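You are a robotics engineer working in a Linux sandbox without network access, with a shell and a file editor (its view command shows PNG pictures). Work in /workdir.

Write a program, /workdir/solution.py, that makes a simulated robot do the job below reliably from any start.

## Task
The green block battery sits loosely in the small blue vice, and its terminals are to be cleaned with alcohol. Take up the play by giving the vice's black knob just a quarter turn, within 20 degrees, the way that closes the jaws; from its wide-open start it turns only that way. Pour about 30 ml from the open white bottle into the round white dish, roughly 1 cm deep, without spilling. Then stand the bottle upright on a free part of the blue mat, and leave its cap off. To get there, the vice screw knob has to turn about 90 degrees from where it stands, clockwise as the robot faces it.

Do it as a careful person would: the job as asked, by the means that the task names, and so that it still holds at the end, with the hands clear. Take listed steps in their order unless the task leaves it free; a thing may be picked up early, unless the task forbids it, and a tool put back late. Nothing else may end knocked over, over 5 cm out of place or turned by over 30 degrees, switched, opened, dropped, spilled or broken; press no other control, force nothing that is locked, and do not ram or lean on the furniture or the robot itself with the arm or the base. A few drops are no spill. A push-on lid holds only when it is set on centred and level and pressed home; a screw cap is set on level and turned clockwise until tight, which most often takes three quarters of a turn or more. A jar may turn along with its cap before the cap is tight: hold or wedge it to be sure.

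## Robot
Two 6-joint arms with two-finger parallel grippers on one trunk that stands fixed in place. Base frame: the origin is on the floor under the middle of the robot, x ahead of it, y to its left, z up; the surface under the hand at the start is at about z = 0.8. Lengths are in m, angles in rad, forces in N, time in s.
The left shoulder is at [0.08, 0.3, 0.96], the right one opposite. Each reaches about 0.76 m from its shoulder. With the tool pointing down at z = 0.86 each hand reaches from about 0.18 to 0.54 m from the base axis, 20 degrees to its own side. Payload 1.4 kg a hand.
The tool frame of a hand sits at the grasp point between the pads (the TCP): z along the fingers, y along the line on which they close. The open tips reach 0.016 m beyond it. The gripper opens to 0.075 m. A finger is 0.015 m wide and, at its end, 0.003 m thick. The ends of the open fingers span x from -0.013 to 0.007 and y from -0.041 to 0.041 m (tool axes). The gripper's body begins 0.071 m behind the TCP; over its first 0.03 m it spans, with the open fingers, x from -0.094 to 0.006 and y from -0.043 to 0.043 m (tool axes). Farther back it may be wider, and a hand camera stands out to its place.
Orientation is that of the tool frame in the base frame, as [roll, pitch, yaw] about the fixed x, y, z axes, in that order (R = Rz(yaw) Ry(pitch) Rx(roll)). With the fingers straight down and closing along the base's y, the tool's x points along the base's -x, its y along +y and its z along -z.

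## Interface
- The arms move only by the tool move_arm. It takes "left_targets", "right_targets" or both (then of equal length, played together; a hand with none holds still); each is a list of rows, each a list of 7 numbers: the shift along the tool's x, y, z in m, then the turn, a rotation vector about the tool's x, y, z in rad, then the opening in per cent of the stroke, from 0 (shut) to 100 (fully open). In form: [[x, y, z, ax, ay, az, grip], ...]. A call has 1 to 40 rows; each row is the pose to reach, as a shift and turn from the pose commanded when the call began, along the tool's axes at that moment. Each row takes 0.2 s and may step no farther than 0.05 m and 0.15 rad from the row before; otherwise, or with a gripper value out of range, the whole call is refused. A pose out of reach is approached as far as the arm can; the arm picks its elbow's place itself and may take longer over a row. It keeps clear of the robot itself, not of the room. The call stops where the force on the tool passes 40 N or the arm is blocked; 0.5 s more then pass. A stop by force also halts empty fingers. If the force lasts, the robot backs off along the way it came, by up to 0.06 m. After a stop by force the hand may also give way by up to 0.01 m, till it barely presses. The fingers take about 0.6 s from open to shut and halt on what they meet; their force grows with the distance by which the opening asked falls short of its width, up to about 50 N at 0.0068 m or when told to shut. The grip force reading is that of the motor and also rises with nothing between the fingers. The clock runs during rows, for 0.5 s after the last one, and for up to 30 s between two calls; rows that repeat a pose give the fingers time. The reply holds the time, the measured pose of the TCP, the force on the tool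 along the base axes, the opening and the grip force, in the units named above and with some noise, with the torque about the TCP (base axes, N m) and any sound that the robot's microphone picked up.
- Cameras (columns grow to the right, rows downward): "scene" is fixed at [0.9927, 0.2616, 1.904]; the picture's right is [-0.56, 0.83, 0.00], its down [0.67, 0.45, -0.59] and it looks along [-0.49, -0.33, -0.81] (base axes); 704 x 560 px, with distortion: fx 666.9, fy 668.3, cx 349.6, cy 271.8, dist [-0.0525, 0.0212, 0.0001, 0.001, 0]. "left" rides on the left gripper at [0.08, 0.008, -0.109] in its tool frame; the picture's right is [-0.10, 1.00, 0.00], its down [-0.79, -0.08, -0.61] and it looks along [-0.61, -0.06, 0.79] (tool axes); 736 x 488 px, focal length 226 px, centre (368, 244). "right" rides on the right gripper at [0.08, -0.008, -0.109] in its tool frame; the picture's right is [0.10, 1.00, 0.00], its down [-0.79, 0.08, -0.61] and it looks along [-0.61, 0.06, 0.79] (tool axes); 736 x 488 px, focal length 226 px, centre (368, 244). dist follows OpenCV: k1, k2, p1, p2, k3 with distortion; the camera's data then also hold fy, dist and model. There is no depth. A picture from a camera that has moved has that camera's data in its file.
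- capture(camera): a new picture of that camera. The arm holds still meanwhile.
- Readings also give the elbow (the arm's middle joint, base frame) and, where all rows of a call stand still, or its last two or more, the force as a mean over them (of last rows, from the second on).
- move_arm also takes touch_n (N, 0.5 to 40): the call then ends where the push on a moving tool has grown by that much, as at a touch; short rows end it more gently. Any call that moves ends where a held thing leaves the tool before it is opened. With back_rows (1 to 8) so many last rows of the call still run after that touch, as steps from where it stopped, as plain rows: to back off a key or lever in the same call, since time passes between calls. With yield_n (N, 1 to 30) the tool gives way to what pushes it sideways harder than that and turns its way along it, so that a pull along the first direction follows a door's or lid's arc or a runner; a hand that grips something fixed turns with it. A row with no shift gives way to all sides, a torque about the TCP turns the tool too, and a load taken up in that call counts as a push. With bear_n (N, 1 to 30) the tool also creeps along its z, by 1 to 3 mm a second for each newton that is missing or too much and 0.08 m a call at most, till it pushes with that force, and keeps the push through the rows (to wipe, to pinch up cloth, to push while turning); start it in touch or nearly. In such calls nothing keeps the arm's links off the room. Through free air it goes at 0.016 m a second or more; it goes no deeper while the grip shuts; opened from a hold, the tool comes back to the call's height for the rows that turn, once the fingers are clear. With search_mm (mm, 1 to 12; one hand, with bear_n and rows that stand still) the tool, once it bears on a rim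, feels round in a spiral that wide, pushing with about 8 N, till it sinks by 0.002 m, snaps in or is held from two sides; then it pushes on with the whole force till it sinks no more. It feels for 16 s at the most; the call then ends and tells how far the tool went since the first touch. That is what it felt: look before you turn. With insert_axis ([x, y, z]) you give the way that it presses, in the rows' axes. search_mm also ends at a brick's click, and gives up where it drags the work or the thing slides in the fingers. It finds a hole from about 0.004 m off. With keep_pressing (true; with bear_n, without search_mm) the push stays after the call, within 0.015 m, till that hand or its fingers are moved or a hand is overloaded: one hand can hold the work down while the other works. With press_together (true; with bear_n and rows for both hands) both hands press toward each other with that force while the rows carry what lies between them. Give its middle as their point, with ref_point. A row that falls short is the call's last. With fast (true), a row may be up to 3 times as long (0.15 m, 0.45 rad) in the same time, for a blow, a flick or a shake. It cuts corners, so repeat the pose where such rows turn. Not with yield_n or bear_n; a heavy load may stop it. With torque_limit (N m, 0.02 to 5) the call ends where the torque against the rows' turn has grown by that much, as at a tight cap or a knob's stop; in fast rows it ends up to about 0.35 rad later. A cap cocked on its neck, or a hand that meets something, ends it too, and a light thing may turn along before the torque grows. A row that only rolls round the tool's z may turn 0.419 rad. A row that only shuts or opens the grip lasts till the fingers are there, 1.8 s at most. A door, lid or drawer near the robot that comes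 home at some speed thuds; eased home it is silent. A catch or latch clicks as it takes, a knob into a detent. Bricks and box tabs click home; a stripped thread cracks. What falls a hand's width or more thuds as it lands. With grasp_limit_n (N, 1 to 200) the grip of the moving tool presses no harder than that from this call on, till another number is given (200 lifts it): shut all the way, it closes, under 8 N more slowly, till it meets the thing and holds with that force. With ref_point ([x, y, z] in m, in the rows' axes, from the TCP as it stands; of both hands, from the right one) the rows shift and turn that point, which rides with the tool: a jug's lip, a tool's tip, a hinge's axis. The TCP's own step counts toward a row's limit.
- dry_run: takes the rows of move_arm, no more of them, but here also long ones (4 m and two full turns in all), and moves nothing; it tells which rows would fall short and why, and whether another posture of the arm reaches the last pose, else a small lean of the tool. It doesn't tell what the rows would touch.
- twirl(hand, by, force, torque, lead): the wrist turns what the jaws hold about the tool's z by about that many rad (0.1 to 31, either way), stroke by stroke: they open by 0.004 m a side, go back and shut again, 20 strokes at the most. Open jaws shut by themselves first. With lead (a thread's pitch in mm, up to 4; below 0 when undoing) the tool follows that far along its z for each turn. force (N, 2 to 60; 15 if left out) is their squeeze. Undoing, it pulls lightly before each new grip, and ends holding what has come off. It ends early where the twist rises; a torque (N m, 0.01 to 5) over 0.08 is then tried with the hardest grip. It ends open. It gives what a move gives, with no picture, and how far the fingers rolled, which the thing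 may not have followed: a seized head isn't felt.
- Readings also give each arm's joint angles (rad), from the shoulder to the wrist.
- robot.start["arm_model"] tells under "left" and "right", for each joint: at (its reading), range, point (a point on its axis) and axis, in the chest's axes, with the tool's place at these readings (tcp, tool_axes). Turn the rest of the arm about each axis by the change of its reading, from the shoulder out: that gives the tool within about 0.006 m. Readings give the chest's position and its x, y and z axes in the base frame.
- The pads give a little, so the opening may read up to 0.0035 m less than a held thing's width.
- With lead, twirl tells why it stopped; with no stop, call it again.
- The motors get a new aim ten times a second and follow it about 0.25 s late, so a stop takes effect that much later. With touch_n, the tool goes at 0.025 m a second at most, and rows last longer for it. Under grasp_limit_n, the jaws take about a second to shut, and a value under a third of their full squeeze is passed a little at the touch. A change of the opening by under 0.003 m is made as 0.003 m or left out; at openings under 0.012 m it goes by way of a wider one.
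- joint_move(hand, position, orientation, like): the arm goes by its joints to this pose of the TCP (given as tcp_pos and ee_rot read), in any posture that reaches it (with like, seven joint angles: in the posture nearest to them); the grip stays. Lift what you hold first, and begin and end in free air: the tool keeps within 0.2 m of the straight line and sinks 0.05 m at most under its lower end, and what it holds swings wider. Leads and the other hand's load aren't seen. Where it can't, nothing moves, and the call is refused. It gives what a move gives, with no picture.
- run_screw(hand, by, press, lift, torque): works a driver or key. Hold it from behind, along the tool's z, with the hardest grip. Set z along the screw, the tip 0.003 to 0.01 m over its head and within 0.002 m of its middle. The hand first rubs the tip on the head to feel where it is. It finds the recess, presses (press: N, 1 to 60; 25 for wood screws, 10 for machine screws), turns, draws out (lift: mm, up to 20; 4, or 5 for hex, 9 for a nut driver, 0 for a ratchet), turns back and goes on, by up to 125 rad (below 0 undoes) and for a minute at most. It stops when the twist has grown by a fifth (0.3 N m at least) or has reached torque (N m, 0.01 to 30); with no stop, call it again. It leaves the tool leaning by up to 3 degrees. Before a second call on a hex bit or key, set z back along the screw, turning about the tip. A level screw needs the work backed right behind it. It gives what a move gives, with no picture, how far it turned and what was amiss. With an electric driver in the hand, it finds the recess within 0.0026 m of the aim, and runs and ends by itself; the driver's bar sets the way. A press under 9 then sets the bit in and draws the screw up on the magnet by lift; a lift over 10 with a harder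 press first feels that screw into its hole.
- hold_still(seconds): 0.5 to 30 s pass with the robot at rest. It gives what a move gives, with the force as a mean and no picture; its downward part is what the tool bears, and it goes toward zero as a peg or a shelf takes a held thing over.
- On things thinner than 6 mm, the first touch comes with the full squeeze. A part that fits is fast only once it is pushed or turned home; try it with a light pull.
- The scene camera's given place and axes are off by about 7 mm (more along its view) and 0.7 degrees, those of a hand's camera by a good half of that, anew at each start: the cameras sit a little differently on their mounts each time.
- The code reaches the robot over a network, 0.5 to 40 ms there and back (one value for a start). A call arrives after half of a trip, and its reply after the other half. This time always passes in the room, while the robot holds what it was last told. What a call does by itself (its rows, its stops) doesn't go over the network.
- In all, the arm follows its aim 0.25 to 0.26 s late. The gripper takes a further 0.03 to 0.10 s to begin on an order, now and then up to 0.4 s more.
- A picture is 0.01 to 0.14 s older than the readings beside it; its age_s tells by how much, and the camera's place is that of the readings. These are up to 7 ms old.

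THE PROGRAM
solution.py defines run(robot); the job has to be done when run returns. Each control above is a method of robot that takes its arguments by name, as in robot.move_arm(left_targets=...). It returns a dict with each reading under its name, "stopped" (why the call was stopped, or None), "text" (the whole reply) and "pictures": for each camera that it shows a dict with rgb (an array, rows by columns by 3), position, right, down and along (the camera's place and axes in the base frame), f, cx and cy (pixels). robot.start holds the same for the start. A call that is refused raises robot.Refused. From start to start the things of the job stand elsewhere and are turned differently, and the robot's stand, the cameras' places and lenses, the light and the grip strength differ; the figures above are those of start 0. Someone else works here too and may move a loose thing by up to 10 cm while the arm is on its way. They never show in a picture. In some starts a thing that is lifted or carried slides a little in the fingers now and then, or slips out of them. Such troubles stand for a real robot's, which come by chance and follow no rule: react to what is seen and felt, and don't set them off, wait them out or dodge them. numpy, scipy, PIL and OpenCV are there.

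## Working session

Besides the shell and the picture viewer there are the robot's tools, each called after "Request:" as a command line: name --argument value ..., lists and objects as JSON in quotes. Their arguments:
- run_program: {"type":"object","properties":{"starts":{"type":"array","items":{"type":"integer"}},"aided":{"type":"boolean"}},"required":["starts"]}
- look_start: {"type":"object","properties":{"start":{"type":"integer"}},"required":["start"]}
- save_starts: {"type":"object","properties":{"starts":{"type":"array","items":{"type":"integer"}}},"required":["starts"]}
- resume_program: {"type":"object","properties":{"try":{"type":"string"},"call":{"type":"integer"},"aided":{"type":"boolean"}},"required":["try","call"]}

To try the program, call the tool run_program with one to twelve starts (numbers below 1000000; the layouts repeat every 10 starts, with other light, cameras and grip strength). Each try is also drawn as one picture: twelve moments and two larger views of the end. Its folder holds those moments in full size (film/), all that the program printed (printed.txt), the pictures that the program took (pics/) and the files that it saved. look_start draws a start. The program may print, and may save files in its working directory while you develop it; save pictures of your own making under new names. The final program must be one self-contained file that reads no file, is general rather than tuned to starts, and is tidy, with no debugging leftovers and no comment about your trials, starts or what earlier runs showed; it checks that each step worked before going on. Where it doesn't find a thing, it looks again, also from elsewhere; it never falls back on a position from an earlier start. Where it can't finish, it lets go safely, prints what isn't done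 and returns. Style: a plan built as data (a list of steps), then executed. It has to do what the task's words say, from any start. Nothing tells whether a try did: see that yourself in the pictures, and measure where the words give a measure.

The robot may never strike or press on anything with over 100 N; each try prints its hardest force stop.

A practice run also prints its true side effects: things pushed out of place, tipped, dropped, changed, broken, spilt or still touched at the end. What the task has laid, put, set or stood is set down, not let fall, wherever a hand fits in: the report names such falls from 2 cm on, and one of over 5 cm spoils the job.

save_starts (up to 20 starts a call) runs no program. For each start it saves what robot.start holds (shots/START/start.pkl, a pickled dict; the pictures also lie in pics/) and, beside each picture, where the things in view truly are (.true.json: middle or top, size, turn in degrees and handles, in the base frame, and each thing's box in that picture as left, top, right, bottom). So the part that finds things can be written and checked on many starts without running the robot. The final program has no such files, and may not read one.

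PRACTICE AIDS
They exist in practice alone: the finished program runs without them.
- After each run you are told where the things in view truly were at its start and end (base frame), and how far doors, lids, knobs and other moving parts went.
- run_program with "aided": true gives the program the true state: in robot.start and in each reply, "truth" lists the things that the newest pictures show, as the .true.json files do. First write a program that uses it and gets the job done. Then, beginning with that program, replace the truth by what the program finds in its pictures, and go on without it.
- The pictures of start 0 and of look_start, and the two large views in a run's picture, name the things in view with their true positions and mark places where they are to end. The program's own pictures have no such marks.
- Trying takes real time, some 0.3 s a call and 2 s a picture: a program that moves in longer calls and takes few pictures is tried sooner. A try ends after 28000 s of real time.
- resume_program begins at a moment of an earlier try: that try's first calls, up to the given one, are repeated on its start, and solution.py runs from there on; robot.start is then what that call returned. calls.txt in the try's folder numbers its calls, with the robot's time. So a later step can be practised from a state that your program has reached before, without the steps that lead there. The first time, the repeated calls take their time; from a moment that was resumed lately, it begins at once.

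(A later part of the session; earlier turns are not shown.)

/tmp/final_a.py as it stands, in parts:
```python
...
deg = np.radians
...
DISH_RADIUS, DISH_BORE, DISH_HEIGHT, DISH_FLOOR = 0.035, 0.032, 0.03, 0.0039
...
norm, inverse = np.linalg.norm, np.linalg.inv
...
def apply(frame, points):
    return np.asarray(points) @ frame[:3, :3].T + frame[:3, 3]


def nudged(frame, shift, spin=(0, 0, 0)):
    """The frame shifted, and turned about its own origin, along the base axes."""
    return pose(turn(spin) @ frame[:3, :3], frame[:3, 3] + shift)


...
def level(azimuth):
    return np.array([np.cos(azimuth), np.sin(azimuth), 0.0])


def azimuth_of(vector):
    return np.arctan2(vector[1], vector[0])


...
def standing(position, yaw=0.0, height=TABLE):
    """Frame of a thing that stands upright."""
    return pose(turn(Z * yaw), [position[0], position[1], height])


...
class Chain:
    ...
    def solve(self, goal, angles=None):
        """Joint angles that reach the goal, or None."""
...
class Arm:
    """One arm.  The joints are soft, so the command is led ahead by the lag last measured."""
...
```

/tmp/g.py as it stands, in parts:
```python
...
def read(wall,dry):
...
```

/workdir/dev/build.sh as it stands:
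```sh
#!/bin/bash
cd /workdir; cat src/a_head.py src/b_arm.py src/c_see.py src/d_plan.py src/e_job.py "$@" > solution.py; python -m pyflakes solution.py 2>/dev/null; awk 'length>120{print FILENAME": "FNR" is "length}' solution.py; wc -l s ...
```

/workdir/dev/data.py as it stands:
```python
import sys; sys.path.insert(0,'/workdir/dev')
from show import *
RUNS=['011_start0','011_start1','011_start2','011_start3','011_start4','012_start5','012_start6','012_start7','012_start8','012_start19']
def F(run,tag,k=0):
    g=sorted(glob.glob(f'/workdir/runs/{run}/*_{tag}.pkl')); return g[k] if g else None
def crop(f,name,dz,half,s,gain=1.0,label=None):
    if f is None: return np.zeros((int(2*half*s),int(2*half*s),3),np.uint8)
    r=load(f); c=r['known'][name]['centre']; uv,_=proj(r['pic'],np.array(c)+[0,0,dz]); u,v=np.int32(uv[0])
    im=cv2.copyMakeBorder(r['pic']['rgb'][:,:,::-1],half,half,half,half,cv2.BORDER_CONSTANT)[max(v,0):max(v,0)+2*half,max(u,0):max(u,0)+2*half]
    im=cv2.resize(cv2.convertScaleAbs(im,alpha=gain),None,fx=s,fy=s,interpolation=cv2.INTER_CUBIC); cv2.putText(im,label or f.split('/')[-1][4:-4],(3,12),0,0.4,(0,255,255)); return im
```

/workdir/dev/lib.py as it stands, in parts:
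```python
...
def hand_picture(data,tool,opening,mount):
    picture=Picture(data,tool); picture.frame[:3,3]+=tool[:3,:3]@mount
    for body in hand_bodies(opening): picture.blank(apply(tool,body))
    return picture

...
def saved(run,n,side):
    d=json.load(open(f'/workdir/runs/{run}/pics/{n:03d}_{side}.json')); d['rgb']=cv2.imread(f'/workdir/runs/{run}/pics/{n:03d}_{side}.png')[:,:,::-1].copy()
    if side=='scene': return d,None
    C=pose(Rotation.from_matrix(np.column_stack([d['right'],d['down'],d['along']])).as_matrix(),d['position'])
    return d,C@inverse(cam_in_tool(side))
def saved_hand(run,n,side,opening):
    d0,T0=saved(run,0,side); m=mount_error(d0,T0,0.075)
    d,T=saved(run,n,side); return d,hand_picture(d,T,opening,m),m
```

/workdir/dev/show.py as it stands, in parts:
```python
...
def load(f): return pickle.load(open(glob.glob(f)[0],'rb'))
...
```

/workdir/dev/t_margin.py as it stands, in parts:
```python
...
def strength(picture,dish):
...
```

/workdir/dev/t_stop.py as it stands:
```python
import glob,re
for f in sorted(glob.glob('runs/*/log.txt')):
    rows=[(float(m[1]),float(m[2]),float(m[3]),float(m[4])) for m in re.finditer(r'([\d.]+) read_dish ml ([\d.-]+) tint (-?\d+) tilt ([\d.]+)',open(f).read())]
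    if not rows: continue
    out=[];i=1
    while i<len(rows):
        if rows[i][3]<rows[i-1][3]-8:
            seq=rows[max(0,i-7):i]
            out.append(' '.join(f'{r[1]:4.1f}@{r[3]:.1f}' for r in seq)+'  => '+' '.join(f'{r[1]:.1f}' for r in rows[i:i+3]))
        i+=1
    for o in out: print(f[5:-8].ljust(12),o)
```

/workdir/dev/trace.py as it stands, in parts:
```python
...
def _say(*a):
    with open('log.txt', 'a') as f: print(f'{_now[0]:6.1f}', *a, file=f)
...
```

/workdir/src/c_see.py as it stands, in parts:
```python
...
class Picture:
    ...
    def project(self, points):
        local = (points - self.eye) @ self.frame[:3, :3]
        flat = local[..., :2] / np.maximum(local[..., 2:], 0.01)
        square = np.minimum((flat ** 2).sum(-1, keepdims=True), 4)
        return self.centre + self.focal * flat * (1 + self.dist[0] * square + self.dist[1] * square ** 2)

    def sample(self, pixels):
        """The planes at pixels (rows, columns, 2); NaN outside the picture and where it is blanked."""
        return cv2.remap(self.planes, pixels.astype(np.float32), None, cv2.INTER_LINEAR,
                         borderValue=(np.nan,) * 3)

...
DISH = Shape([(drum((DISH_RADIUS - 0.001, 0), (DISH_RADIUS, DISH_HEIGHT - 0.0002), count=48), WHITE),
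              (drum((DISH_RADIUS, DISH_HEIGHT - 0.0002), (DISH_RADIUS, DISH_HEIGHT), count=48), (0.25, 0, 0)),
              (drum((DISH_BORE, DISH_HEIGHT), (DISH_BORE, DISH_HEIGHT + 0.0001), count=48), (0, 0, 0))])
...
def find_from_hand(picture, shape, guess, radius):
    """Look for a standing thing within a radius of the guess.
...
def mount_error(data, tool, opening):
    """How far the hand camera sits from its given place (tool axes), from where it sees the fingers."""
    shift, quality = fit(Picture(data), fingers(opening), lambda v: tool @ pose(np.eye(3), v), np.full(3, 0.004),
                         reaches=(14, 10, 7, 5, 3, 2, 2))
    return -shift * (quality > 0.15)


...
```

Request:
run_program --starts '[131,2042,900312,900509]' --aided true

```text
start 131: the program ran to its end; ended at 186 s after 239 calls; force stops 0; side effects: none; picture: runs/029_start131/film.png
truly, at the start (base frame, m): vice screw knob middle [0.439, 0.25, 0.828], turned to -0.0 degrees (shut 0.0, open 2340.0); alcohol bottle middle [0.438, -0.049, 0.866], turned 83.0 degrees; solvent dish middle [0.384, 0.11, 0.815], turned 68.0 degrees; blue bench mat middle [0.775, -0.23, 0.801], turned -90.0 degrees; vice jaw middle [0.505, 0.25, 0.833], slid to 0.0 (shut 0.0, open 0.026); small vice middle [0.51, 0.25, 0.826], turned -90.0 degrees; block battery middle [0.528, 0.252, 0.834], turned 107.0 degrees; lid middle [0.55, -0.15, 0.808], turned -90.0 degrees; wide heat-shrink sleeve middle [0.618, -0.36, 0.805], turned -25.0 degrees; wide heat-shrink sleeve middle [0.634, -0.322, 0.805], turned -80.0 degrees; thin heat-shrink sleeve middle [0.638, -0.252, 0.803], turned -70.0 degrees; curved tweezers middle [0.623, -0.166, 0.803], turned -90.0 degrees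; tweezers leaf middle [0.623, -0.166, 0.807], turned to 5.0 degrees (shut 5.0, open 0.0); solid-core audio wire middle [0.681, -0.372, 0.803], turned -90.0 degrees; processor chip middle [0.7, -0.242, 0.811], turned -90.0 degrees; board power switch middle [0.712, -0.294, 0.816], slid to 0.0 (shut 0.0, open 0.006)
truly, at the end (base frame, m): vice screw knob middle [0.439, 0.251, 0.828], turned to 91.6 degrees (shut 0.0, open 2340.0); alcohol bottle middle [0.654, 0.02, 0.868], turned 77.0 degrees; solvent dish middle [0.384, 0.11, 0.815], turned 68.0 degrees; blue bench mat middle [0.775, -0.23, 0.801], turned -90.0 degrees; vice jaw middle [0.506, 0.251, 0.833], slid to 0.001 (shut 0.0, open 0.026); block battery middle [0.528, 0.252, 0.834], turned -146.0 degrees; small vice middle [0.51, 0.251, 0.826], turned -91.0 degrees
truly, parts that move: vice screw knob turns from 0 (shut) to 2340 (open) degrees: -0 at the start, -0 to 91.6 on the way, 91.6 at the end; vice jaw slides from 0 (shut) to 26 (open) mm: 0 at the start, 0 to 1 on the way, 1 at the end; tweezers leaf turns from 5 (shut) to 0 (open) degrees: 5 at the start, 5 to 5 on the way, 5 at the end; board power switch slides from 0 (shut) to 6 (open) mm: 0 at the start, 0 to 0 on the way, 0 at the end; reset button slides from 0 (shut) to 2 (open) mm: -0 at the start, -0 to -0 on the way, -0 at the end; phase trimmer wheel turns from -130 (shut) to 130 (open) degrees: -0 at the start, -0 to -0 on the way, -0 at the end; upright blue capacitor turns from 0 (shut) to 68 (open) degrees: -0 at the start, -0 to -0 on the way, -0 at the end; hue trimmer wheel turns from -130 (shut) to 130 (open) degrees: -0 at the start, -0 to -0 on the way, -0 at the end
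The knob is turned by 89 degrees.
The dish holds about 26 ml.
The bottle stands on the mat.
The job is done.

start 2042: the program ran to its end; ended at 203 s after 251 calls; force stops 0; side effects: none; picture: runs/029_start2042/film.png
truly, at the start (base frame, m): vice screw knob middle [0.439, 0.2, 0.828], turned to -0.0 degrees (shut 0.0, open 2340.0); alcohol bottle middle [0.422, -0.197, 0.866], turned 75.0 degrees; solvent dish middle [0.403, 0.083, 0.815], turned -134.0 degrees; blue bench mat middle [0.775, -0.28, 0.801], turned -90.0 degrees; vice jaw middle [0.505, 0.2, 0.833], slid to 0.0 (shut 0.0, open 0.026); small vice middle [0.51, 0.2, 0.826], turned -90.0 degrees; block battery middle [0.528, 0.202, 0.834], turned 107.0 degrees; lid middle [0.55, -0.2, 0.808], turned -90.0 degrees; curved tweezers middle [0.623, -0.216, 0.803], turned -90.0 degrees; tweezers leaf middle [0.623, -0.216, 0.807], turned to 5.0 degrees (shut 5.0, open 0.0); thin heat-shrink sleeve middle [0.638, -0.302, 0.803], turned -70.0 degrees; wide heat-shrink sleeve middle [0.618, -0.41, 0.805], turned -25.0 degrees; wide heat-shrink sleeve middle [0.634, -0.372, 0.805], turned -80.0 degrees; processor chip middle [0.7, -0.292, 0.811], turned -90.0 degrees; solid-core audio wire middle [0.681, -0.422, 0.803], turned -90.0 degrees; board power switch middle [0.712, -0.344, 0.816], slid to 0.0 (shut 0.0, open 0.006)
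truly, at the end (base frame, m): vice screw knob middle [0.439, 0.201, 0.828], turned to 94.5 degrees (shut 0.0, open 2340.0); alcohol bottle middle [0.659, -0.028, 0.868], turned 44.0 degrees; solvent dish middle [0.403, 0.083, 0.815], turned -134.0 degrees; blue bench mat middle [0.775, -0.28, 0.801], turned -90.0 degrees; wide heat-shrink sleeve middle [0.618, -0.41, 0.805], turned -25.0 degrees; vice jaw middle [0.506, 0.201, 0.833], slid to 0.0011 (shut 0.0, open 0.026)
truly, parts that move: vice screw knob turns from 0 (shut) to 2340 (open) degrees: -0 at the start, -0 to 94.5 on the way, 94.5 at the end; vice jaw slides from 0 (shut) to 26 (open) mm: 0 at the start, 0 to 1.1 on the way, 1.1 at the end; tweezers leaf turns from 5 (shut) to 0 (open) degrees: 5 at the start, 5 to 5 on the way, 5 at the end; board power switch slides from 0 (shut) to 6 (open) mm: 0 at the start, 0 to 0 on the way, 0 at the end; phase trimmer wheel turns from -130 (shut) to 130 (open) degrees: -0 at the start, -0 to -0 on the way, -0 at the end; upright blue capacitor turns from 0 (shut) to 68 (open) degrees: -0 at the start, -0 to -0 on the way, -0 at the end; hue trimmer wheel turns from -130 (shut) to 130 (open) degrees: -0 at the start, -0 to -0 on the way, -0 at the end
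The knob is turned by 90 degrees.
The dish holds about 34 ml.
The bottle has slid in the fingers by 8 mm at its mouth.
The bottle stands on the mat.
The job is done.

start 900312: the program ran to its end; ended at 313 s after 377 calls; force stops 0; side effects: none; picture: runs/029_start900312/film.png
truly, at the start (base frame, m): vice screw knob middle [0.439, 0.2, 0.828], turned to -0.0 degrees (shut 0.0, open 2340.0); alcohol bottle middle [0.422, -0.197, 0.866], turned 75.0 degrees; solvent dish middle [0.403, 0.083, 0.815], turned -134.0 degrees; blue bench mat middle [0.775, -0.28, 0.801], turned -90.0 degrees; vice jaw middle [0.505, 0.2, 0.833], slid to 0.0 (shut 0.0, open 0.026); small vice middle [0.51, 0.2, 0.826], turned -90.0 degrees; block battery middle [0.528, 0.202, 0.834], turned 107.0 degrees; lid middle [0.55, -0.2, 0.808], turned -90.0 degrees; curved tweezers middle [0.623, -0.216, 0.803], turned -90.0 degrees; thin heat-shrink sleeve middle [0.638, -0.302, 0.803], turned -70.0 degrees; tweezers leaf middle [0.623, -0.216, 0.807], turned to 5.0 degrees (shut 5.0, open 0.0); wide heat-shrink sleeve middle [0.618, -0.41, 0.805], turned -25.0 degrees; wide heat-shrink sleeve middle [0.634, -0.372, 0.805], turned -80.0 degrees; processor chip middle [0.7, -0.292, 0.811], turned -90.0 degrees; board power switch middle [0.712, -0.344, 0.816], slid to 0.0 (shut 0.0, open 0.006); bus buffer chip middle [0.729, -0.23, 0.811], turned -90.0 degrees
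truly, at the end (base frame, m): vice screw knob middle [0.439, 0.201, 0.828], turned to 92.9 degrees (shut 0.0, open 2340.0); alcohol bottle middle [0.639, -0.113, 0.868], turned 37.0 degrees; solvent dish middle [0.403, 0.083, 0.815], turned -134.0 degrees; blue bench mat middle [0.775, -0.28, 0.801], turned -90.0 degrees; wide heat-shrink sleeve middle [0.618, -0.41, 0.805], turned -25.0 degrees; vice jaw middle [0.506, 0.201, 0.833], slid to 0.001 (shut 0.0, open 0.026)
truly, parts that move: vice screw knob turns from 0 (shut) to 2340 (open) degrees: -0 at the start, -0 to 92.9 on the way, 92.9 at the end; vice jaw slides from 0 (shut) to 26 (open) mm: 0 at the start, 0 to 1 on the way, 1 at the end; tweezers leaf turns from 5 (shut) to 0 (open) degrees: 5 at the start, 5 to 5 on the way, 5 at the end; board power switch slides from 0 (shut) to 6 (open) mm: 0 at the start, 0 to 0 on the way, 0 at the end; phase trimmer wheel turns from -130 (shut) to 130 (open) degrees: -0 at the start, -0 to -0 on the way, -0 at the end; hue trimmer wheel turns from -130 (shut) to 130 (open) degrees: -0 at the start, -0 to -0 on the way, -0 at the end; upright blue capacitor turns from 0 (shut) to 68 (open) degrees: -0 at the start, -0 to -0 on the way, -0 at the end; reset button slides from 0 (shut) to 2 (open) mm: -0 at the start, -0 to -0 on the way, -0 at the end
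The knob is turned by 90 degrees.
The dish holds about 28 ml.
Could not stand the bottle on the mat: the right arm was stopped: out of reach.
Could not stand the bottle on the mat: the right arm was stopped: out of reach.
The bottle stands on the mat.
The job is done.

start 900509: the program ran to its end; ended at 276 s after 381 calls; force stops 0; side effects: none; picture: runs/029_start900509/film.png
truly, at the start (base frame, m): vice screw knob middle [0.439, 0.2, 0.828], turned to -0.0 degrees (shut 0.0, open 2340.0); alcohol bottle middle [0.379, -0.164, 0.866], turned 108.0 degrees; solvent dish middle [0.469, 0.064, 0.815], turned 91.0 degrees; blue bench mat middle [0.775, -0.28, 0.801], turned -90.0 degrees; vice jaw middle [0.505, 0.2, 0.833], slid to 0.0 (shut 0.0, open 0.026); small vice middle [0.51, 0.2, 0.826], turned -90.0 degrees; block battery middle [0.528, 0.202, 0.834], turned 107.0 degrees; lid middle [0.55, -0.2, 0.808], turned -90.0 degrees; curved tweezers middle [0.623, -0.216, 0.803], turned -90.0 degrees; thin heat-shrink sleeve middle [0.638, -0.302, 0.803], turned -70.0 degrees; tweezers leaf middle [0.623, -0.216, 0.807], turned to 5.0 degrees (shut 5.0, open 0.0); wide heat-shrink sleeve middle [0.618, -0.41, 0.805], turned -25.0 degrees; wide heat-shrink sleeve middle [0.634, -0.372, 0.805], turned -80.0 degrees; processor chip middle [0.7, -0.292, 0.811], turned -90.0 degrees; board power switch middle [0.712, -0.344, 0.816], slid to 0.0 (shut 0.0, open 0.006); bus buffer chip middle [0.729, -0.23, 0.811], turned -90.0 degrees
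truly, at the end (base frame, m): vice screw knob middle [0.439, 0.201, 0.828], turned to 91.5 degrees (shut 0.0, open 2340.0); alcohol bottle middle [0.635, -0.466, 0.869], turned 28.0 degrees; solvent dish middle [0.469, 0.064, 0.815], turned 91.0 degrees; blue bench mat middle [0.775, -0.28, 0.801], turned -90.0 degrees; wide heat-shrink sleeve middle [0.618, -0.41, 0.805], turned -25.0 degrees; vice jaw middle [0.506, 0.201, 0.833], slid to 0.001 (shut 0.0, open 0.026)
truly, parts that move: vice screw knob turns from 0 (shut) to 2340 (open) degrees: -0 at the start, -0 to 91.5 on the way, 91.5 at the end; vice jaw slides from 0 (shut) to 26 (open) mm: 0 at the start, 0 to 1 on the way, 1 at the end; tweezers leaf turns from 5 (shut) to 0 (open) degrees: 5 at the start, 5 to 5 on the way, 5 at the end; board power switch slides from 0 (shut) to 6 (open) mm: 0 at the start, 0 to 0 on the way, 0 at the end; reset button slides from 0 (shut) to 2 (open) mm: -0 at the start, -0 to -0 on the way, -0 at the end; phase trimmer wheel turns from -130 (shut) to 130 (open) degrees: -0 at the start, -0 to -0 on the way, -0 at the end; upright blue capacitor turns from 0 (shut) to 68 (open) degrees: -0 at the start, -0 to -0 on the way, -0 at the end; hue trimmer wheel turns from -130 (shut) to 130 (open) degrees: -0 at the start, -0 to -0 on the way, -0 at the end
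The knob is turned by 89 degrees.
The bottle has slid in the fingers by 4 mm at its mouth.
The bottle has slid in the fingers by 7 mm at its mouth.
The bottle has slid in the fingers by 3 mm at its mouth.
The bottle has slid in the fingers by 8 mm at its mouth.
The dish holds about 26 ml.
The bottle has slid in the fingers by 4 mm at its mouth.
The bottle stands on the mat.
The job is done.
```

```bash
cd /workdir; python dev/t_stop.py | grep ^029; for r in 900312 900509; do echo == $r; grep -E "choose_stand|find_in_scene" runs/029_start$r/log.txt | cut -c1-90 | tail -9; done; grep -E "down goal" runs/029_start900312/log.txt | cut -c1-110 | awk 'NR<=8||NR%5==0'; grep find_from_hand runs/029_start900312/log.txt | cut -c1-90 | sed -n '6,12p'
python - <<'E'
import cv2,glob
f=sorted(glob.glob('/workdir/runs/029_start900509/pics/*_scene.png'))
a,b=cv2.imread(f[-2]),cv2.imread(f[-1])
import numpy as np
cv2.imwrite('/tmp/t.png',np.hstack([cv2.resize(x[200:480,330:560],None,fx=2.4,fy=2.4,interpolation=cv2.INTER_CUBIC) for x in (a,b)]))
E
```

```text
029_start131  0.0@82.7  0.0@83.1 11.6@84.0 18.0@84.4 16.4@84.5 24.4@84.6 29.3@84.6  => 26.1 26.1 26.1
029_start2042 22.8@83.5 19.6@83.9 25.3@84.0 27.7@84.7 27.7@84.7 29.3@85.4 35.7@85.3  => 34.1 34.1 34.1
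029_start900312  0.0@79.8  0.0@80.8  0.0@81.5 18.8@81.7  0.0@82.4 23.6@82.7 31.7@82.7  => 27.7 27.7 27.7
029_start900509 -0.0@4.1 -0.0@24.6  0.0@61.8  => 0.0 0.0 0.0
029_start900509  0.0@72.0  0.0@73.2  0.0@74.0  0.0@74.8  0.0@75.9  0.0@76.6  0.0@77.7  => 0.0 0.0 0.0
029_start900509  0.0@85.6  0.0@86.0  0.0@87.0  0.0@87.1  0.0@87.3  0.0@88.3  0.0@89.0  => 23.6 24.4 23.6
029_start900509 23.6@85.6 24.4@85.9 24.4@86.6 24.4@87.2 24.4@87.6  0.0@88.5 30.1@88.9  => 26.1 26.1 26.1
== 900312
 188.0 find_in_scene dish [0.3837 0.0491] yaw 0 q 0.63 1.60s
 222.2 choose_stand [ 0.6375 -0.055   0.802 ] head 23 1.08s
 251.2 find_in_scene vice [0.4165 0.166 ] yaw 1 q 0.39 4.83s
 251.2 find_in_scene bottle [ 0.6228 -0.0832] yaw 0 q 0.45 1.65s
 251.2 find_in_scene dish [0.3837 0.0492] yaw 0 q 0.64 1.66s
 282.9 choose_stand [ 0.63  -0.115  0.802] head 18 2.83s
 312.9 find_in_scene vice [0.4166 0.166 ] yaw 1 q 0.39 5.58s
 312.9 find_in_scene bottle [ 0.6171 -0.1406] yaw 0 q 0.45 1.89s
 312.9 find_in_scene dish [0.3835 0.0492] yaw 0 q 0.63 1.83s
== 900509
  15.1 find_in_scene vice [0.4349 0.2081] yaw -1 q 0.25 6.95s
  15.1 find_in_scene bottle [ 0.6717 -0.2841] yaw 0 q 0.24 2.31s
  15.1 find_in_scene dish [0.4605 0.0749] yaw 0 q 0.64 2.16s
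 239.9 choose_stand [ 0.6375 -0.4675  0.802 ] head -17 0.72s
 252.4 choose_stand [ 0.6375 -0.4675  0.802 ] head -17 0.69s
 276.0 find_in_scene vice [0.4347 0.2097] yaw -2 q 0.25 6.97s
 276.0 find_in_scene bottle [ 0.6243 -0.4492] yaw 0 q 0.53 2.60s
 276.0 find_in_scene dish [0.4604 0.0748] yaw 0 q 0.66 2.45s
 163.5   down goal 37.7 pose [ 1.9  0.6 43.2] [0.2 0.2 0.2] F [-3.6, -2.0, 1.3] herr 7.7 [([0.654, -0.033, 0.8
 164.2   down goal 37.7 pose [-0.5 -2.1 34.2] [-0.1  0.1 -0.5] F [0.8, 0.2, 0.3] herr 7.7 [([0.651, -0.037, 0.
 165.0   down goal 32.7 pose [ 0.2 -1.7 31.5] [-0.  -0.1 -0.6] F [-5.6, -1.8, 2.0] herr 7.7 [([0.652, -0.037, 
 165.7   down goal 27.7 pose [ 0.1 -1.4 26.4] [-0.  -0.1 -0.6] F [1.3, 0.4, 1.0] herr 7.7 [([0.652, -0.037, 0.
 166.4   down goal 22.7 pose [ 0.1 -1.2 21.8] [-0.  -0.1 -0.6] F [0.2, 0.5, 0.3] herr 7.7 [([0.652, -0.036, 0.
 167.2   down goal 17.7 pose [-0.5 -1.3 16.3] [-0.  -0.1 -0.6] F [-0.6, -0.4, 0.4] herr 7.7 [([0.652, -0.037, 
 167.9   down goal 12.7 pose [ 0.3 -0.7 13.7] [ 0.1 -0.4 -0.5] F [0.7, -0.4, 1.8] herr 7.7 [([0.653, -0.036, 0
 168.7   down goal 7.7 pose [ 1.6 -0.9 13.5] [ 0.3 -0.9 -0.6] F [1.7, 0.0, 1.0] herr 7.7 [([0.654, -0.036, 0.8
 170.2   down goal -2.3 pose [ 4.9  0.1 13. ] [ 0.9 -2.1 -0.5] F [0.5, 0.7, 3.9] herr 7.7 [([0.657, -0.034, 0.
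 225.8   down goal 43.3 pose [ 1.1  0.6 56.9] [ 0.4 -1.  -0.2] F [2.6, 1.1, -1.2] herr 13.3 [([0.638, -0.056, 
 229.5   down goal 28.3 pose [ 0.1 -0.7 25.9] [-0.1  0.3 -0.1] F [0.3, 0.5, 0.7] herr 13.3 [([0.637, -0.058, 0
 233.2   down goal 3.3 pose [ 3.2  0.4 11.2] [ 0.4 -0.8 -0.2] F [0.4, -0.4, 3.2] herr 13.3 [([0.64, -0.056, 0.
 236.9   down goal 4.5 pose [10.2  3.2 13.2] [ 1.6 -3.6 -0.1] F [2.6, 1.0, -2.4] herr 13.3 [([0.648, -0.053, 0
 292.2   down goal 33.1 pose [-1.5 -0.4 29.4] [-0.   0.3 -0. ] F [-1.2, -1.3, 0.6] herr 13.1 [([0.629, -0.116,
 295.9   down goal 8.1 pose [ 0.8  0.6 10.5] [ 0.2 -0.4  0. ] F [-0.4, 0.4, 2.0] herr 13.1 [([0.631, -0.116, 0
 299.6   down goal -16.9 pose [9.1 2.7 9.6] [ 1.2 -3.8 -0.1] F [-3.0, -0.6, 6.5] herr 13.1 [([0.64, -0.113, 0.
  80.9 find_from_hand bottle r=0.025 [ 0.424  -0.1942  0.803 ] yaw 0 q 0.68 0.21s
  83.3 find_from_hand bottle r=0.025 [ 0.4222 -0.1983  0.8059] yaw 0 q 0.62 0.24s
  85.3 find_from_hand bottle r=0.025 [ 0.4208 -0.1975  0.8066] yaw 0 q 0.69 0.23s
  86.7 find_from_hand bottle r=0.025 [ 0.4198 -0.196   0.8069] yaw 0 q 0.70 0.23s
  88.6 find_from_hand bottle r=0.025 [ 0.4199 -0.1953  0.8077] yaw 0 q 0.67 0.26s
 112.9 find_from_hand dish r=0.025 [0.4043 0.0827 0.8038] yaw 0 q 0.85 0.15s
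 112.9 find_from_hand dish r=0.025 [0.4007 0.09   0.8103] yaw 0 q 0.58 0.18s
```

View /tmp/t.png

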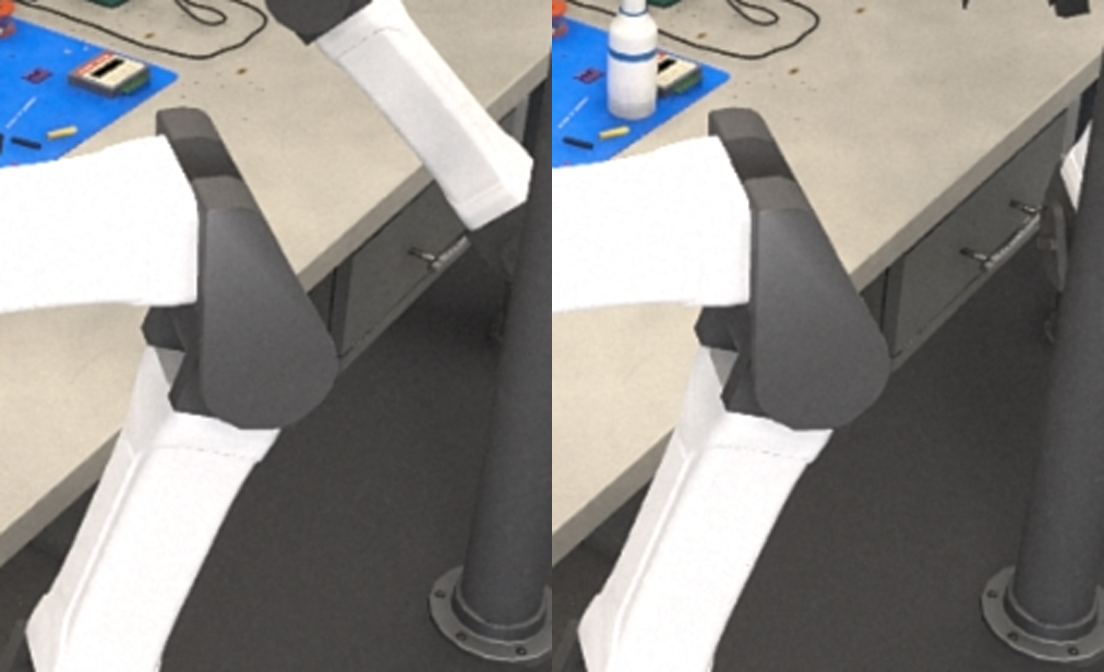

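```bash
cd /workdir; cat > dev/t_flow.py <<'E'
import sys; sys.path.insert(0,'/workdir/dev')
src=open('/workdir/dev/t_margin.py').read().split('for f in sorted')[0]; exec(src)
for run in sys.argv[1:]:
    txt=open(f'runs/{run}/log.txt').read(); m=re.findall(r'find_from_hand dish r=[\d.]+ \[([^\]]+)\]',txt)[0]
    rows=re.findall(r'read_dish ml (\S+) tint (\S+) tilt (\S+)',txt); n=len(rows)
    ids=sorted(int(p.split('/')[-1].split('_')[0]) for p in glob.glob(f'runs/{run}/pics/*_left.png'))[-n-2:]
    d0,T0=saved(run,0,'left'); mo=mount_error(d0,T0,0.075)
    P=lambda i:(lambda d,T:hand_picture(d,T,0,mo))(*saved(run,i,'left'))
    s=find_from_hand(P(ids[0]),DISH,standing([float(v) for v in m.split()]),0.025)
    out=[]
    for i,r in list(zip(ids[2:],rows))[-(34 if '509' in run else 15):]:
        a=strength(P(i),s.apparent); out.append(f'{float(r[2]):.0f}:t{r[1]},s{1000*a[0]:.0f},{a[1]:.0f}ml')
    print(run,ids[-18:-14],' '.join(out))
E
python dev/t_flow.py 029_start900509 029_start900312 029_start131
cat >> dev/trace.py <<'E'

_send3 = Arm.send
def _send4(self, goals, **o):
    c = nudged(goals[-1], *self.lead); lead = self.lead
    try: _send3(self, goals, **o)
    except Trouble:
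        a = self.chain.solve(c)
        _say('SEND', c[:3, 3], 'lead', lead, 'ik', a, 'joints', self.reply[self.side + '_joint angles'], self.chain.low, self.chain.high, self.reply['text'][:420].replace('\n', ' / ')); raise
Arm.send = _send4
E
dev/build.sh dev/trace.py | tail -1
```

```text
029_start900509 [295, 298, 301, 306] 80:t-9,s8,67ml 80:t-3,s11,60ml 80:t-5,s10,64ml 82:t-7,s10,64ml 82:t-10,s10,65ml 82:t-9,s9,62ml 83:t-10,s8,65ml 84:t-7,s9,68ml 84:t-5,s8,69ml 84:t-7,s9,59ml 85:t-8,s10,65ml 85:t-12,s10,61ml 86:t-7,s10,61ml 86:t-3,s9,64ml 87:t-2,s11,60ml 87:t3,s12,61ml 87:t7,s13,58ml 88:t1,s14,19ml 89:t10,s10,62ml 62:t11,s45,24ml 62:t12,s42,24ml 62:t9,s44,24ml 84:t18,s27,24ml 85:t17,s33,24ml 86:t14,s28,24ml 86:t16,s28,25ml 87:t17,s25,24ml 87:t17,s27,24ml 88:t18,s26,24ml 88:t17,s19,24ml 89:t15,s33,30ml 63:t14,s43,26ml 63:t12,s43,26ml 63:t10,s42,26ml
029_start900312 [146, 149, 152, 155] 76:t-10,s1,45ml 77:t-11,s3,65ml 78:t-8,s2,62ml 78:t1,s2,67ml 79:t-1,s3,8ml 80:t-5,s4,12ml 81:t15,s4,17ml 82:t33,s8,8ml 82:t36,s22,19ml 82:t38,s20,21ml 83:t43,s28,24ml 83:t46,s31,31ml 64:t52,s63,28ml 64:t52,s63,28ml 64:t51,s63,28ml
029_start131 [154, 157, 160, 163] 78:t-9,s1,9ml 79:t-7,s2,14ml 80:t-11,s2,26ml 81:t-6,s1,26ml 81:t-0,s3,18ml 83:t1,s2,24ml 83:t24,s4,8ml 84:t34,s27,12ml 84:t42,s28,18ml 84:t50,s30,16ml 85:t49,s35,24ml 85:t51,s49,29ml 63:t56,s65,27ml 63:t57,s64,26ml 63:t56,s66,27ml
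1393 solution.py
```

Request:
run_program --starts '[900312]' --aided true

```text
start 900312: the program ran to its end; ended at 187 s after 241 calls; force stops 0; side effects: none; picture: runs/030_start900312/film.png
truly, at the start (base frame, m): vice screw knob middle [0.439, 0.2, 0.828], turned to -0.0 degrees (shut 0.0, open 2340.0); alcohol bottle middle [0.422, -0.197, 0.866], turned 75.0 degrees; solvent dish middle [0.403, 0.083, 0.815], turned -134.0 degrees; blue bench mat middle [0.775, -0.28, 0.801], turned -90.0 degrees; vice jaw middle [0.505, 0.2, 0.833], slid to 0.0 (shut 0.0, open 0.026); small vice middle [0.51, 0.2, 0.826], turned -90.0 degrees; block battery middle [0.528, 0.202, 0.834], turned 107.0 degrees; lid middle [0.55, -0.2, 0.808], turned -90.0 degrees; curved tweezers middle [0.623, -0.216, 0.803], turned -90.0 degrees; thin heat-shrink sleeve middle [0.638, -0.302, 0.803], turned -70.0 degrees; tweezers leaf middle [0.623, -0.216, 0.807], turned to 5.0 degrees (shut 5.0, open 0.0); wide heat-shrink sleeve middle [0.618, -0.41, 0.805], turned -25.0 degrees; wide heat-shrink sleeve middle [0.634, -0.372, 0.805], turned -80.0 degrees; processor chip middle [0.7, -0.292, 0.811], turned -90.0 degrees; board power switch middle [0.712, -0.344, 0.816], slid to 0.0 (shut 0.0, open 0.006); bus buffer chip middle [0.729, -0.23, 0.811], turned -90.0 degrees
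truly, at the end (base frame, m): vice screw knob middle [0.439, 0.201, 0.828], turned to 93.4 degrees (shut 0.0, open 2340.0); alcohol bottle middle [0.655, -0.033, 0.868], turned 43.0 degrees; solvent dish middle [0.403, 0.083, 0.815], turned -134.0 degrees; blue bench mat middle [0.775, -0.28, 0.801], turned -90.0 degrees; wide heat-shrink sleeve middle [0.618, -0.41, 0.805], turned -25.0 degrees; vice jaw middle [0.506, 0.201, 0.833], slid to 0.001 (shut 0.0, open 0.026)
truly, parts that move: vice screw knob turns from 0 (shut) to 2340 (open) degrees: -0 at the start, -0 to 93.4 on the way, 93.4 at the end; vice jaw slides from 0 (shut) to 26 (open) mm: 0 at the start, 0 to 1 on the way, 1 at the end; tweezers leaf turns from 5 (shut) to 0 (open) degrees: 5 at the start, 5 to 5 on the way, 5 at the end; board power switch slides from 0 (shut) to 6 (open) mm: 0 at the start, 0 to 0 on the way, 0 at the end; phase trimmer wheel turns from -130 (shut) to 130 (open) degrees: -0 at the start, -0 to -0 on the way, -0 at the end; hue trimmer wheel turns from -130 (shut) to 130 (open) degrees: -0 at the start, -0 to -0 on the way, -0 at the end; upright blue capacitor turns from 0 (shut) to 68 (open) degrees: -0 at the start, -0 to -0 on the way, -0 at the end
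The knob is turned by 90 degrees.
The dish holds about 32 ml.
The bottle has slid in the fingers by 12 mm at its mouth.
The bottle stands on the mat.
The job is done.
```

```bash
cd /workdir; grep -E "choose_pour|find_mouth|from_hand dish" runs/029_start900509/log.txt | cut -c1-120; python - <<'E'
import sys; sys.path.insert(0,'/workdir/dev')
from lib import *
import glob
run='029_start900509'; I=sorted(int(p.split('/')[-1].split('_')[0]) for p in glob.glob(f'runs/{run}/pics/*_left.png'))
T=[];T2=[]
for i in (I[-30],I[-17],I[-16],I[-13]):
    d,p,m=saved_hand(run,i,'left',0); s=find_from_hand(p,DISH,standing([0.469,0.064]),0.025)
    c=p.project(apply(s.apparent,Z*0.022)); h=55
    im=cv2.getRectSubPix(d['rgb'][:,:,::-1].copy(),(2*h,2*h),tuple(c)).astype(np.float32); T.append(cv2.resize(np.uint8(im),None,fx=3,fy=3,interpolation=cv2.INTER_CUBIC))
    g=im.mean(2,keepdims=True); med=np.median(im-g,axis=(0,1)); im=np.clip(g*150/np.median(g)+(im-g-med)*6,0,255).astype(np.uint8)
    T2.append(cv2.resize(im,None,fx=3,fy=3,interpolation=cv2.INTER_CUBIC))
cv2.imwrite('/tmp/t.png',np.vstack([np.hstack(T),np.hstack(T2)]))
E
```

```text
 140.7 choose_pour head 83 toward 123 eye [-0.0455  0.1623  0.1564] 2.28s
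 157.4 find_from_hand dish r=0.025 [0.468  0.0668 0.8022] yaw 0 q 0.85 0.16s
 157.4 find_from_hand dish r=0.025 [0.4555 0.088  0.7982] yaw 0 q 0.48 0.16s
 163.1 find_mouth [-12.   17.1  -9. ] q 0.59 0.06s
```

View /tmp/t.png

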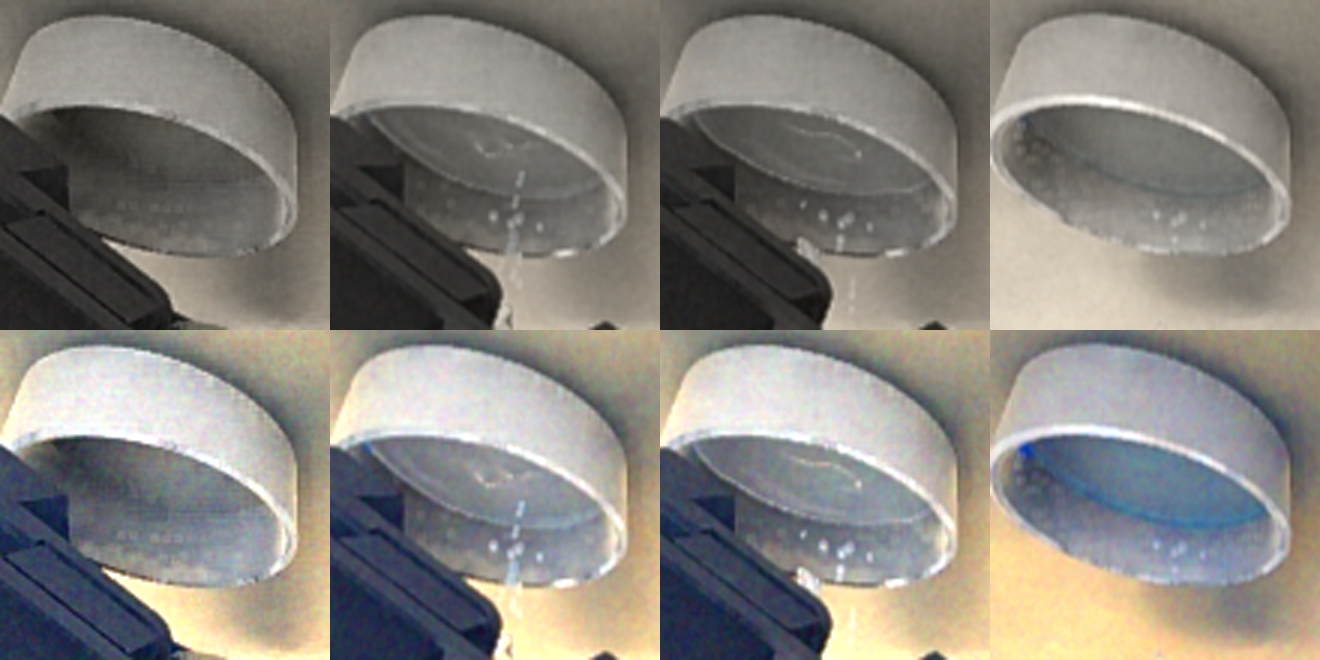

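```bash
cd /workdir; cat > dev/t_cache.py <<'E'
import sys; sys.path.insert(0,'/workdir/dev')
from lib import *
import re,glob,warnings
warnings.simplefilter('ignore')
out=pickle.load(open('/tmp/walls3.pkl','rb')) if os.path.exists('/tmp/walls3.pkl') else {}
for f in sorted(glob.glob('runs/*/log.txt')):
    run=f.split('/')[1]; txt=open(f).read()
    if run in out or run[:3] in ('022','023','024'): continue
    rows=np.array(re.findall(r'read_dish ml (\S+) tint (\S+) tilt (\S+)',txt),float); n=len(rows)
    if not n: continue
    m=re.findall(r'find_from_hand dish r=[\d.]+ \[([^\]]+)\]',txt)[0]
    ids=sorted(int(p.split('/')[-1].split('_')[0]) for p in glob.glob(f'runs/{run}/pics/*_left.png'))[-n-2:]
    d0,T0=saved(run,0,'left'); mo=mount_error(d0,T0,0.075)
    P=lambda i:(lambda d,T:hand_picture(d,T,0,mo))(*saved(run,i,'left'))
    dish=find_from_hand(P(ids[0]),DISH,standing([float(v) for v in m.split()]),0.025).apparent
    heights=np.arange(-0.004,DISH_HEIGHT,0.00025); W=[]
    for i in ids[4:]:
        p=P(i); away=azimuth_of(-apply(inverse(dish),p.eye)); arc=DISH_BORE*np.array([level(away+a) for a in deg(np.arange(-60,61,1.5))])
        W.append(p.sample(p.project(apply(dish,arc+Z*heights[:,None,None]))))
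    out[run]=(rows[2:],np.array(W))
pickle.dump(out,open('/tmp/walls3.pkl','wb')); print(len(out))
E
python dev/t_cache.py; cat > dev/t_var.py <<'E'
import pickle,numpy as np,warnings
from scipy.stats import trim_mean
from scipy.ndimage import gaussian_filter1d as G
warnings.simplefilter('ignore')
out=pickle.load(open('/tmp/walls3.pkl','rb')); H=np.arange(-0.004,0.03,0.00025); ML=(H-0.0039)*3217
K=np.repeat([-0.1,0,0.1],[10,1,10])
def prof(w,tight):
    shown=(np.abs(w[...,0]-np.nanmedian(w[...,0]))<0.7).all(0)
    if tight: shown&=(np.abs(w[...,0]-np.nanmedian(w[...,0],axis=1,keepdims=True))<0.4).all(0)
    return trim_mean(w[:,shown],0.15,axis=1)
def A(w,top=0.0265,tight=False,mix=0,ridge=0,green=0):
    p=prof(w,tight); st=np.convolve(p[:,1]+green*p[:,2]+mix*p[:,0],K,'same')
    if ridge: st=st+ridge*np.abs(G(p[:,0],1.5)-G(p[:,0],5))
    st[(H<0.0065)|(H>top)]=0; return 1000*st.max(),ML[st.argmax()]
V={'now':{},'top':dict(top=.019),'tight':dict(top=.019,tight=True),'green':dict(top=.019,green=1),'ridge':dict(top=.019,ridge=.5),'ridge1':dict(top=.019,ridge=1)}
if __name__=='__main__':
  for run,(rows,W) in out.items():
    t=rows[:,2]; ends=[i for i in range(1,len(t)) if t[i]<t[i-1]-8 and rows[i,0]>20]; e=ends[0]; first=[i for i in range(e) if rows[i,0]>0]
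    dry=[i for i in range(e) if t[i]<t[e-1]-9 and (not first or i<first[0]-2)]; line=run[4:].replace('start','').ljust(7)
    for n,o in V.items():
        d=max(A(W[i],**o)[0] for i in dry); wet=[A(W[i],**o) for i in range(e-3,e)]; ok=all(8<x[1]<rows[e,0]+8 for x in wet)
        line+=f' | {d:2.0f} {min(x[0] for x in wet):2.0f}'+(' ' if ok else 'X')
    print(line)
  print(list(V))
E
python dev/t_var.py
```

```text
20
20      |  7 22  |  7 22  |  8 22  |  9 22  |  8 25  |  9 29 
21      |  3 30  |  3 30  |  4 30  |  4 32  |  4 33  |  6 37 
22      |  3 34  |  3 34  |  3 34  |  4 32  |  5 41  |  7 47 
23      |  6 18  |  4 18  |  4 13  |  4 10  |  4 31  |  5 40 
24      |  2 33  |  2 33  |  2 32  |  2 34  |  4 34  |  7 35 
25      |  5 23  |  2 23  |  4 21  |  3 27  |  4 27  |  6 32 
24      |  2 33  |  2 33  |  2 33  |  3 33  |  3 35  |  5 38 
17      |  5 45  |  5 45  |  5 46  |  5 40  |  5 54  |  6 62 
24      |  2 49  |  2 49  |  2 49  |  3 54  |  3 50  |  5 50 
26      |  5 32  |  5 32  |  7 32  |  7 26  |  8 37  | 11 42 
27      |  3 34  |  3 34  |  3 33  |  4 33  |  5 40  |  7 45 
28      |  4 34  |  4 34  |  4 34  |  4 32  |  5 45  |  6 51 
29      |  4 20  |  4 20  |  4 20  |  7 20  |  6 26  |  8 30 
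30      |  2 30  |  2 30  |  2 30  |  2 31  |  4 34  |  7 38 
34      |  2 41  |  2 41  |  3 41  |  3 41  |  6 45  | 11 49 
131     |  3 30  |  3 30  |  3 30  |  3 32  |  4 33  |  6 39 
2042    |  2 42  |  2 42  |  3 43  |  2 41  |  3 43  |  5 44 
900312  |  3 20  |  3 20  |  4 20  |  4 21  |  4 25  |  5 32 
900509  | 10 10X |  5  6  |  5  6  |  6  4  |  5 22  |  7 39 
900312  |  6 21  |  6 21  |  6 21  |  7 21  |  7 25  |  8 32 
['now', 'top', 'tight', 'green', 'ridge', 'ridge1']
```

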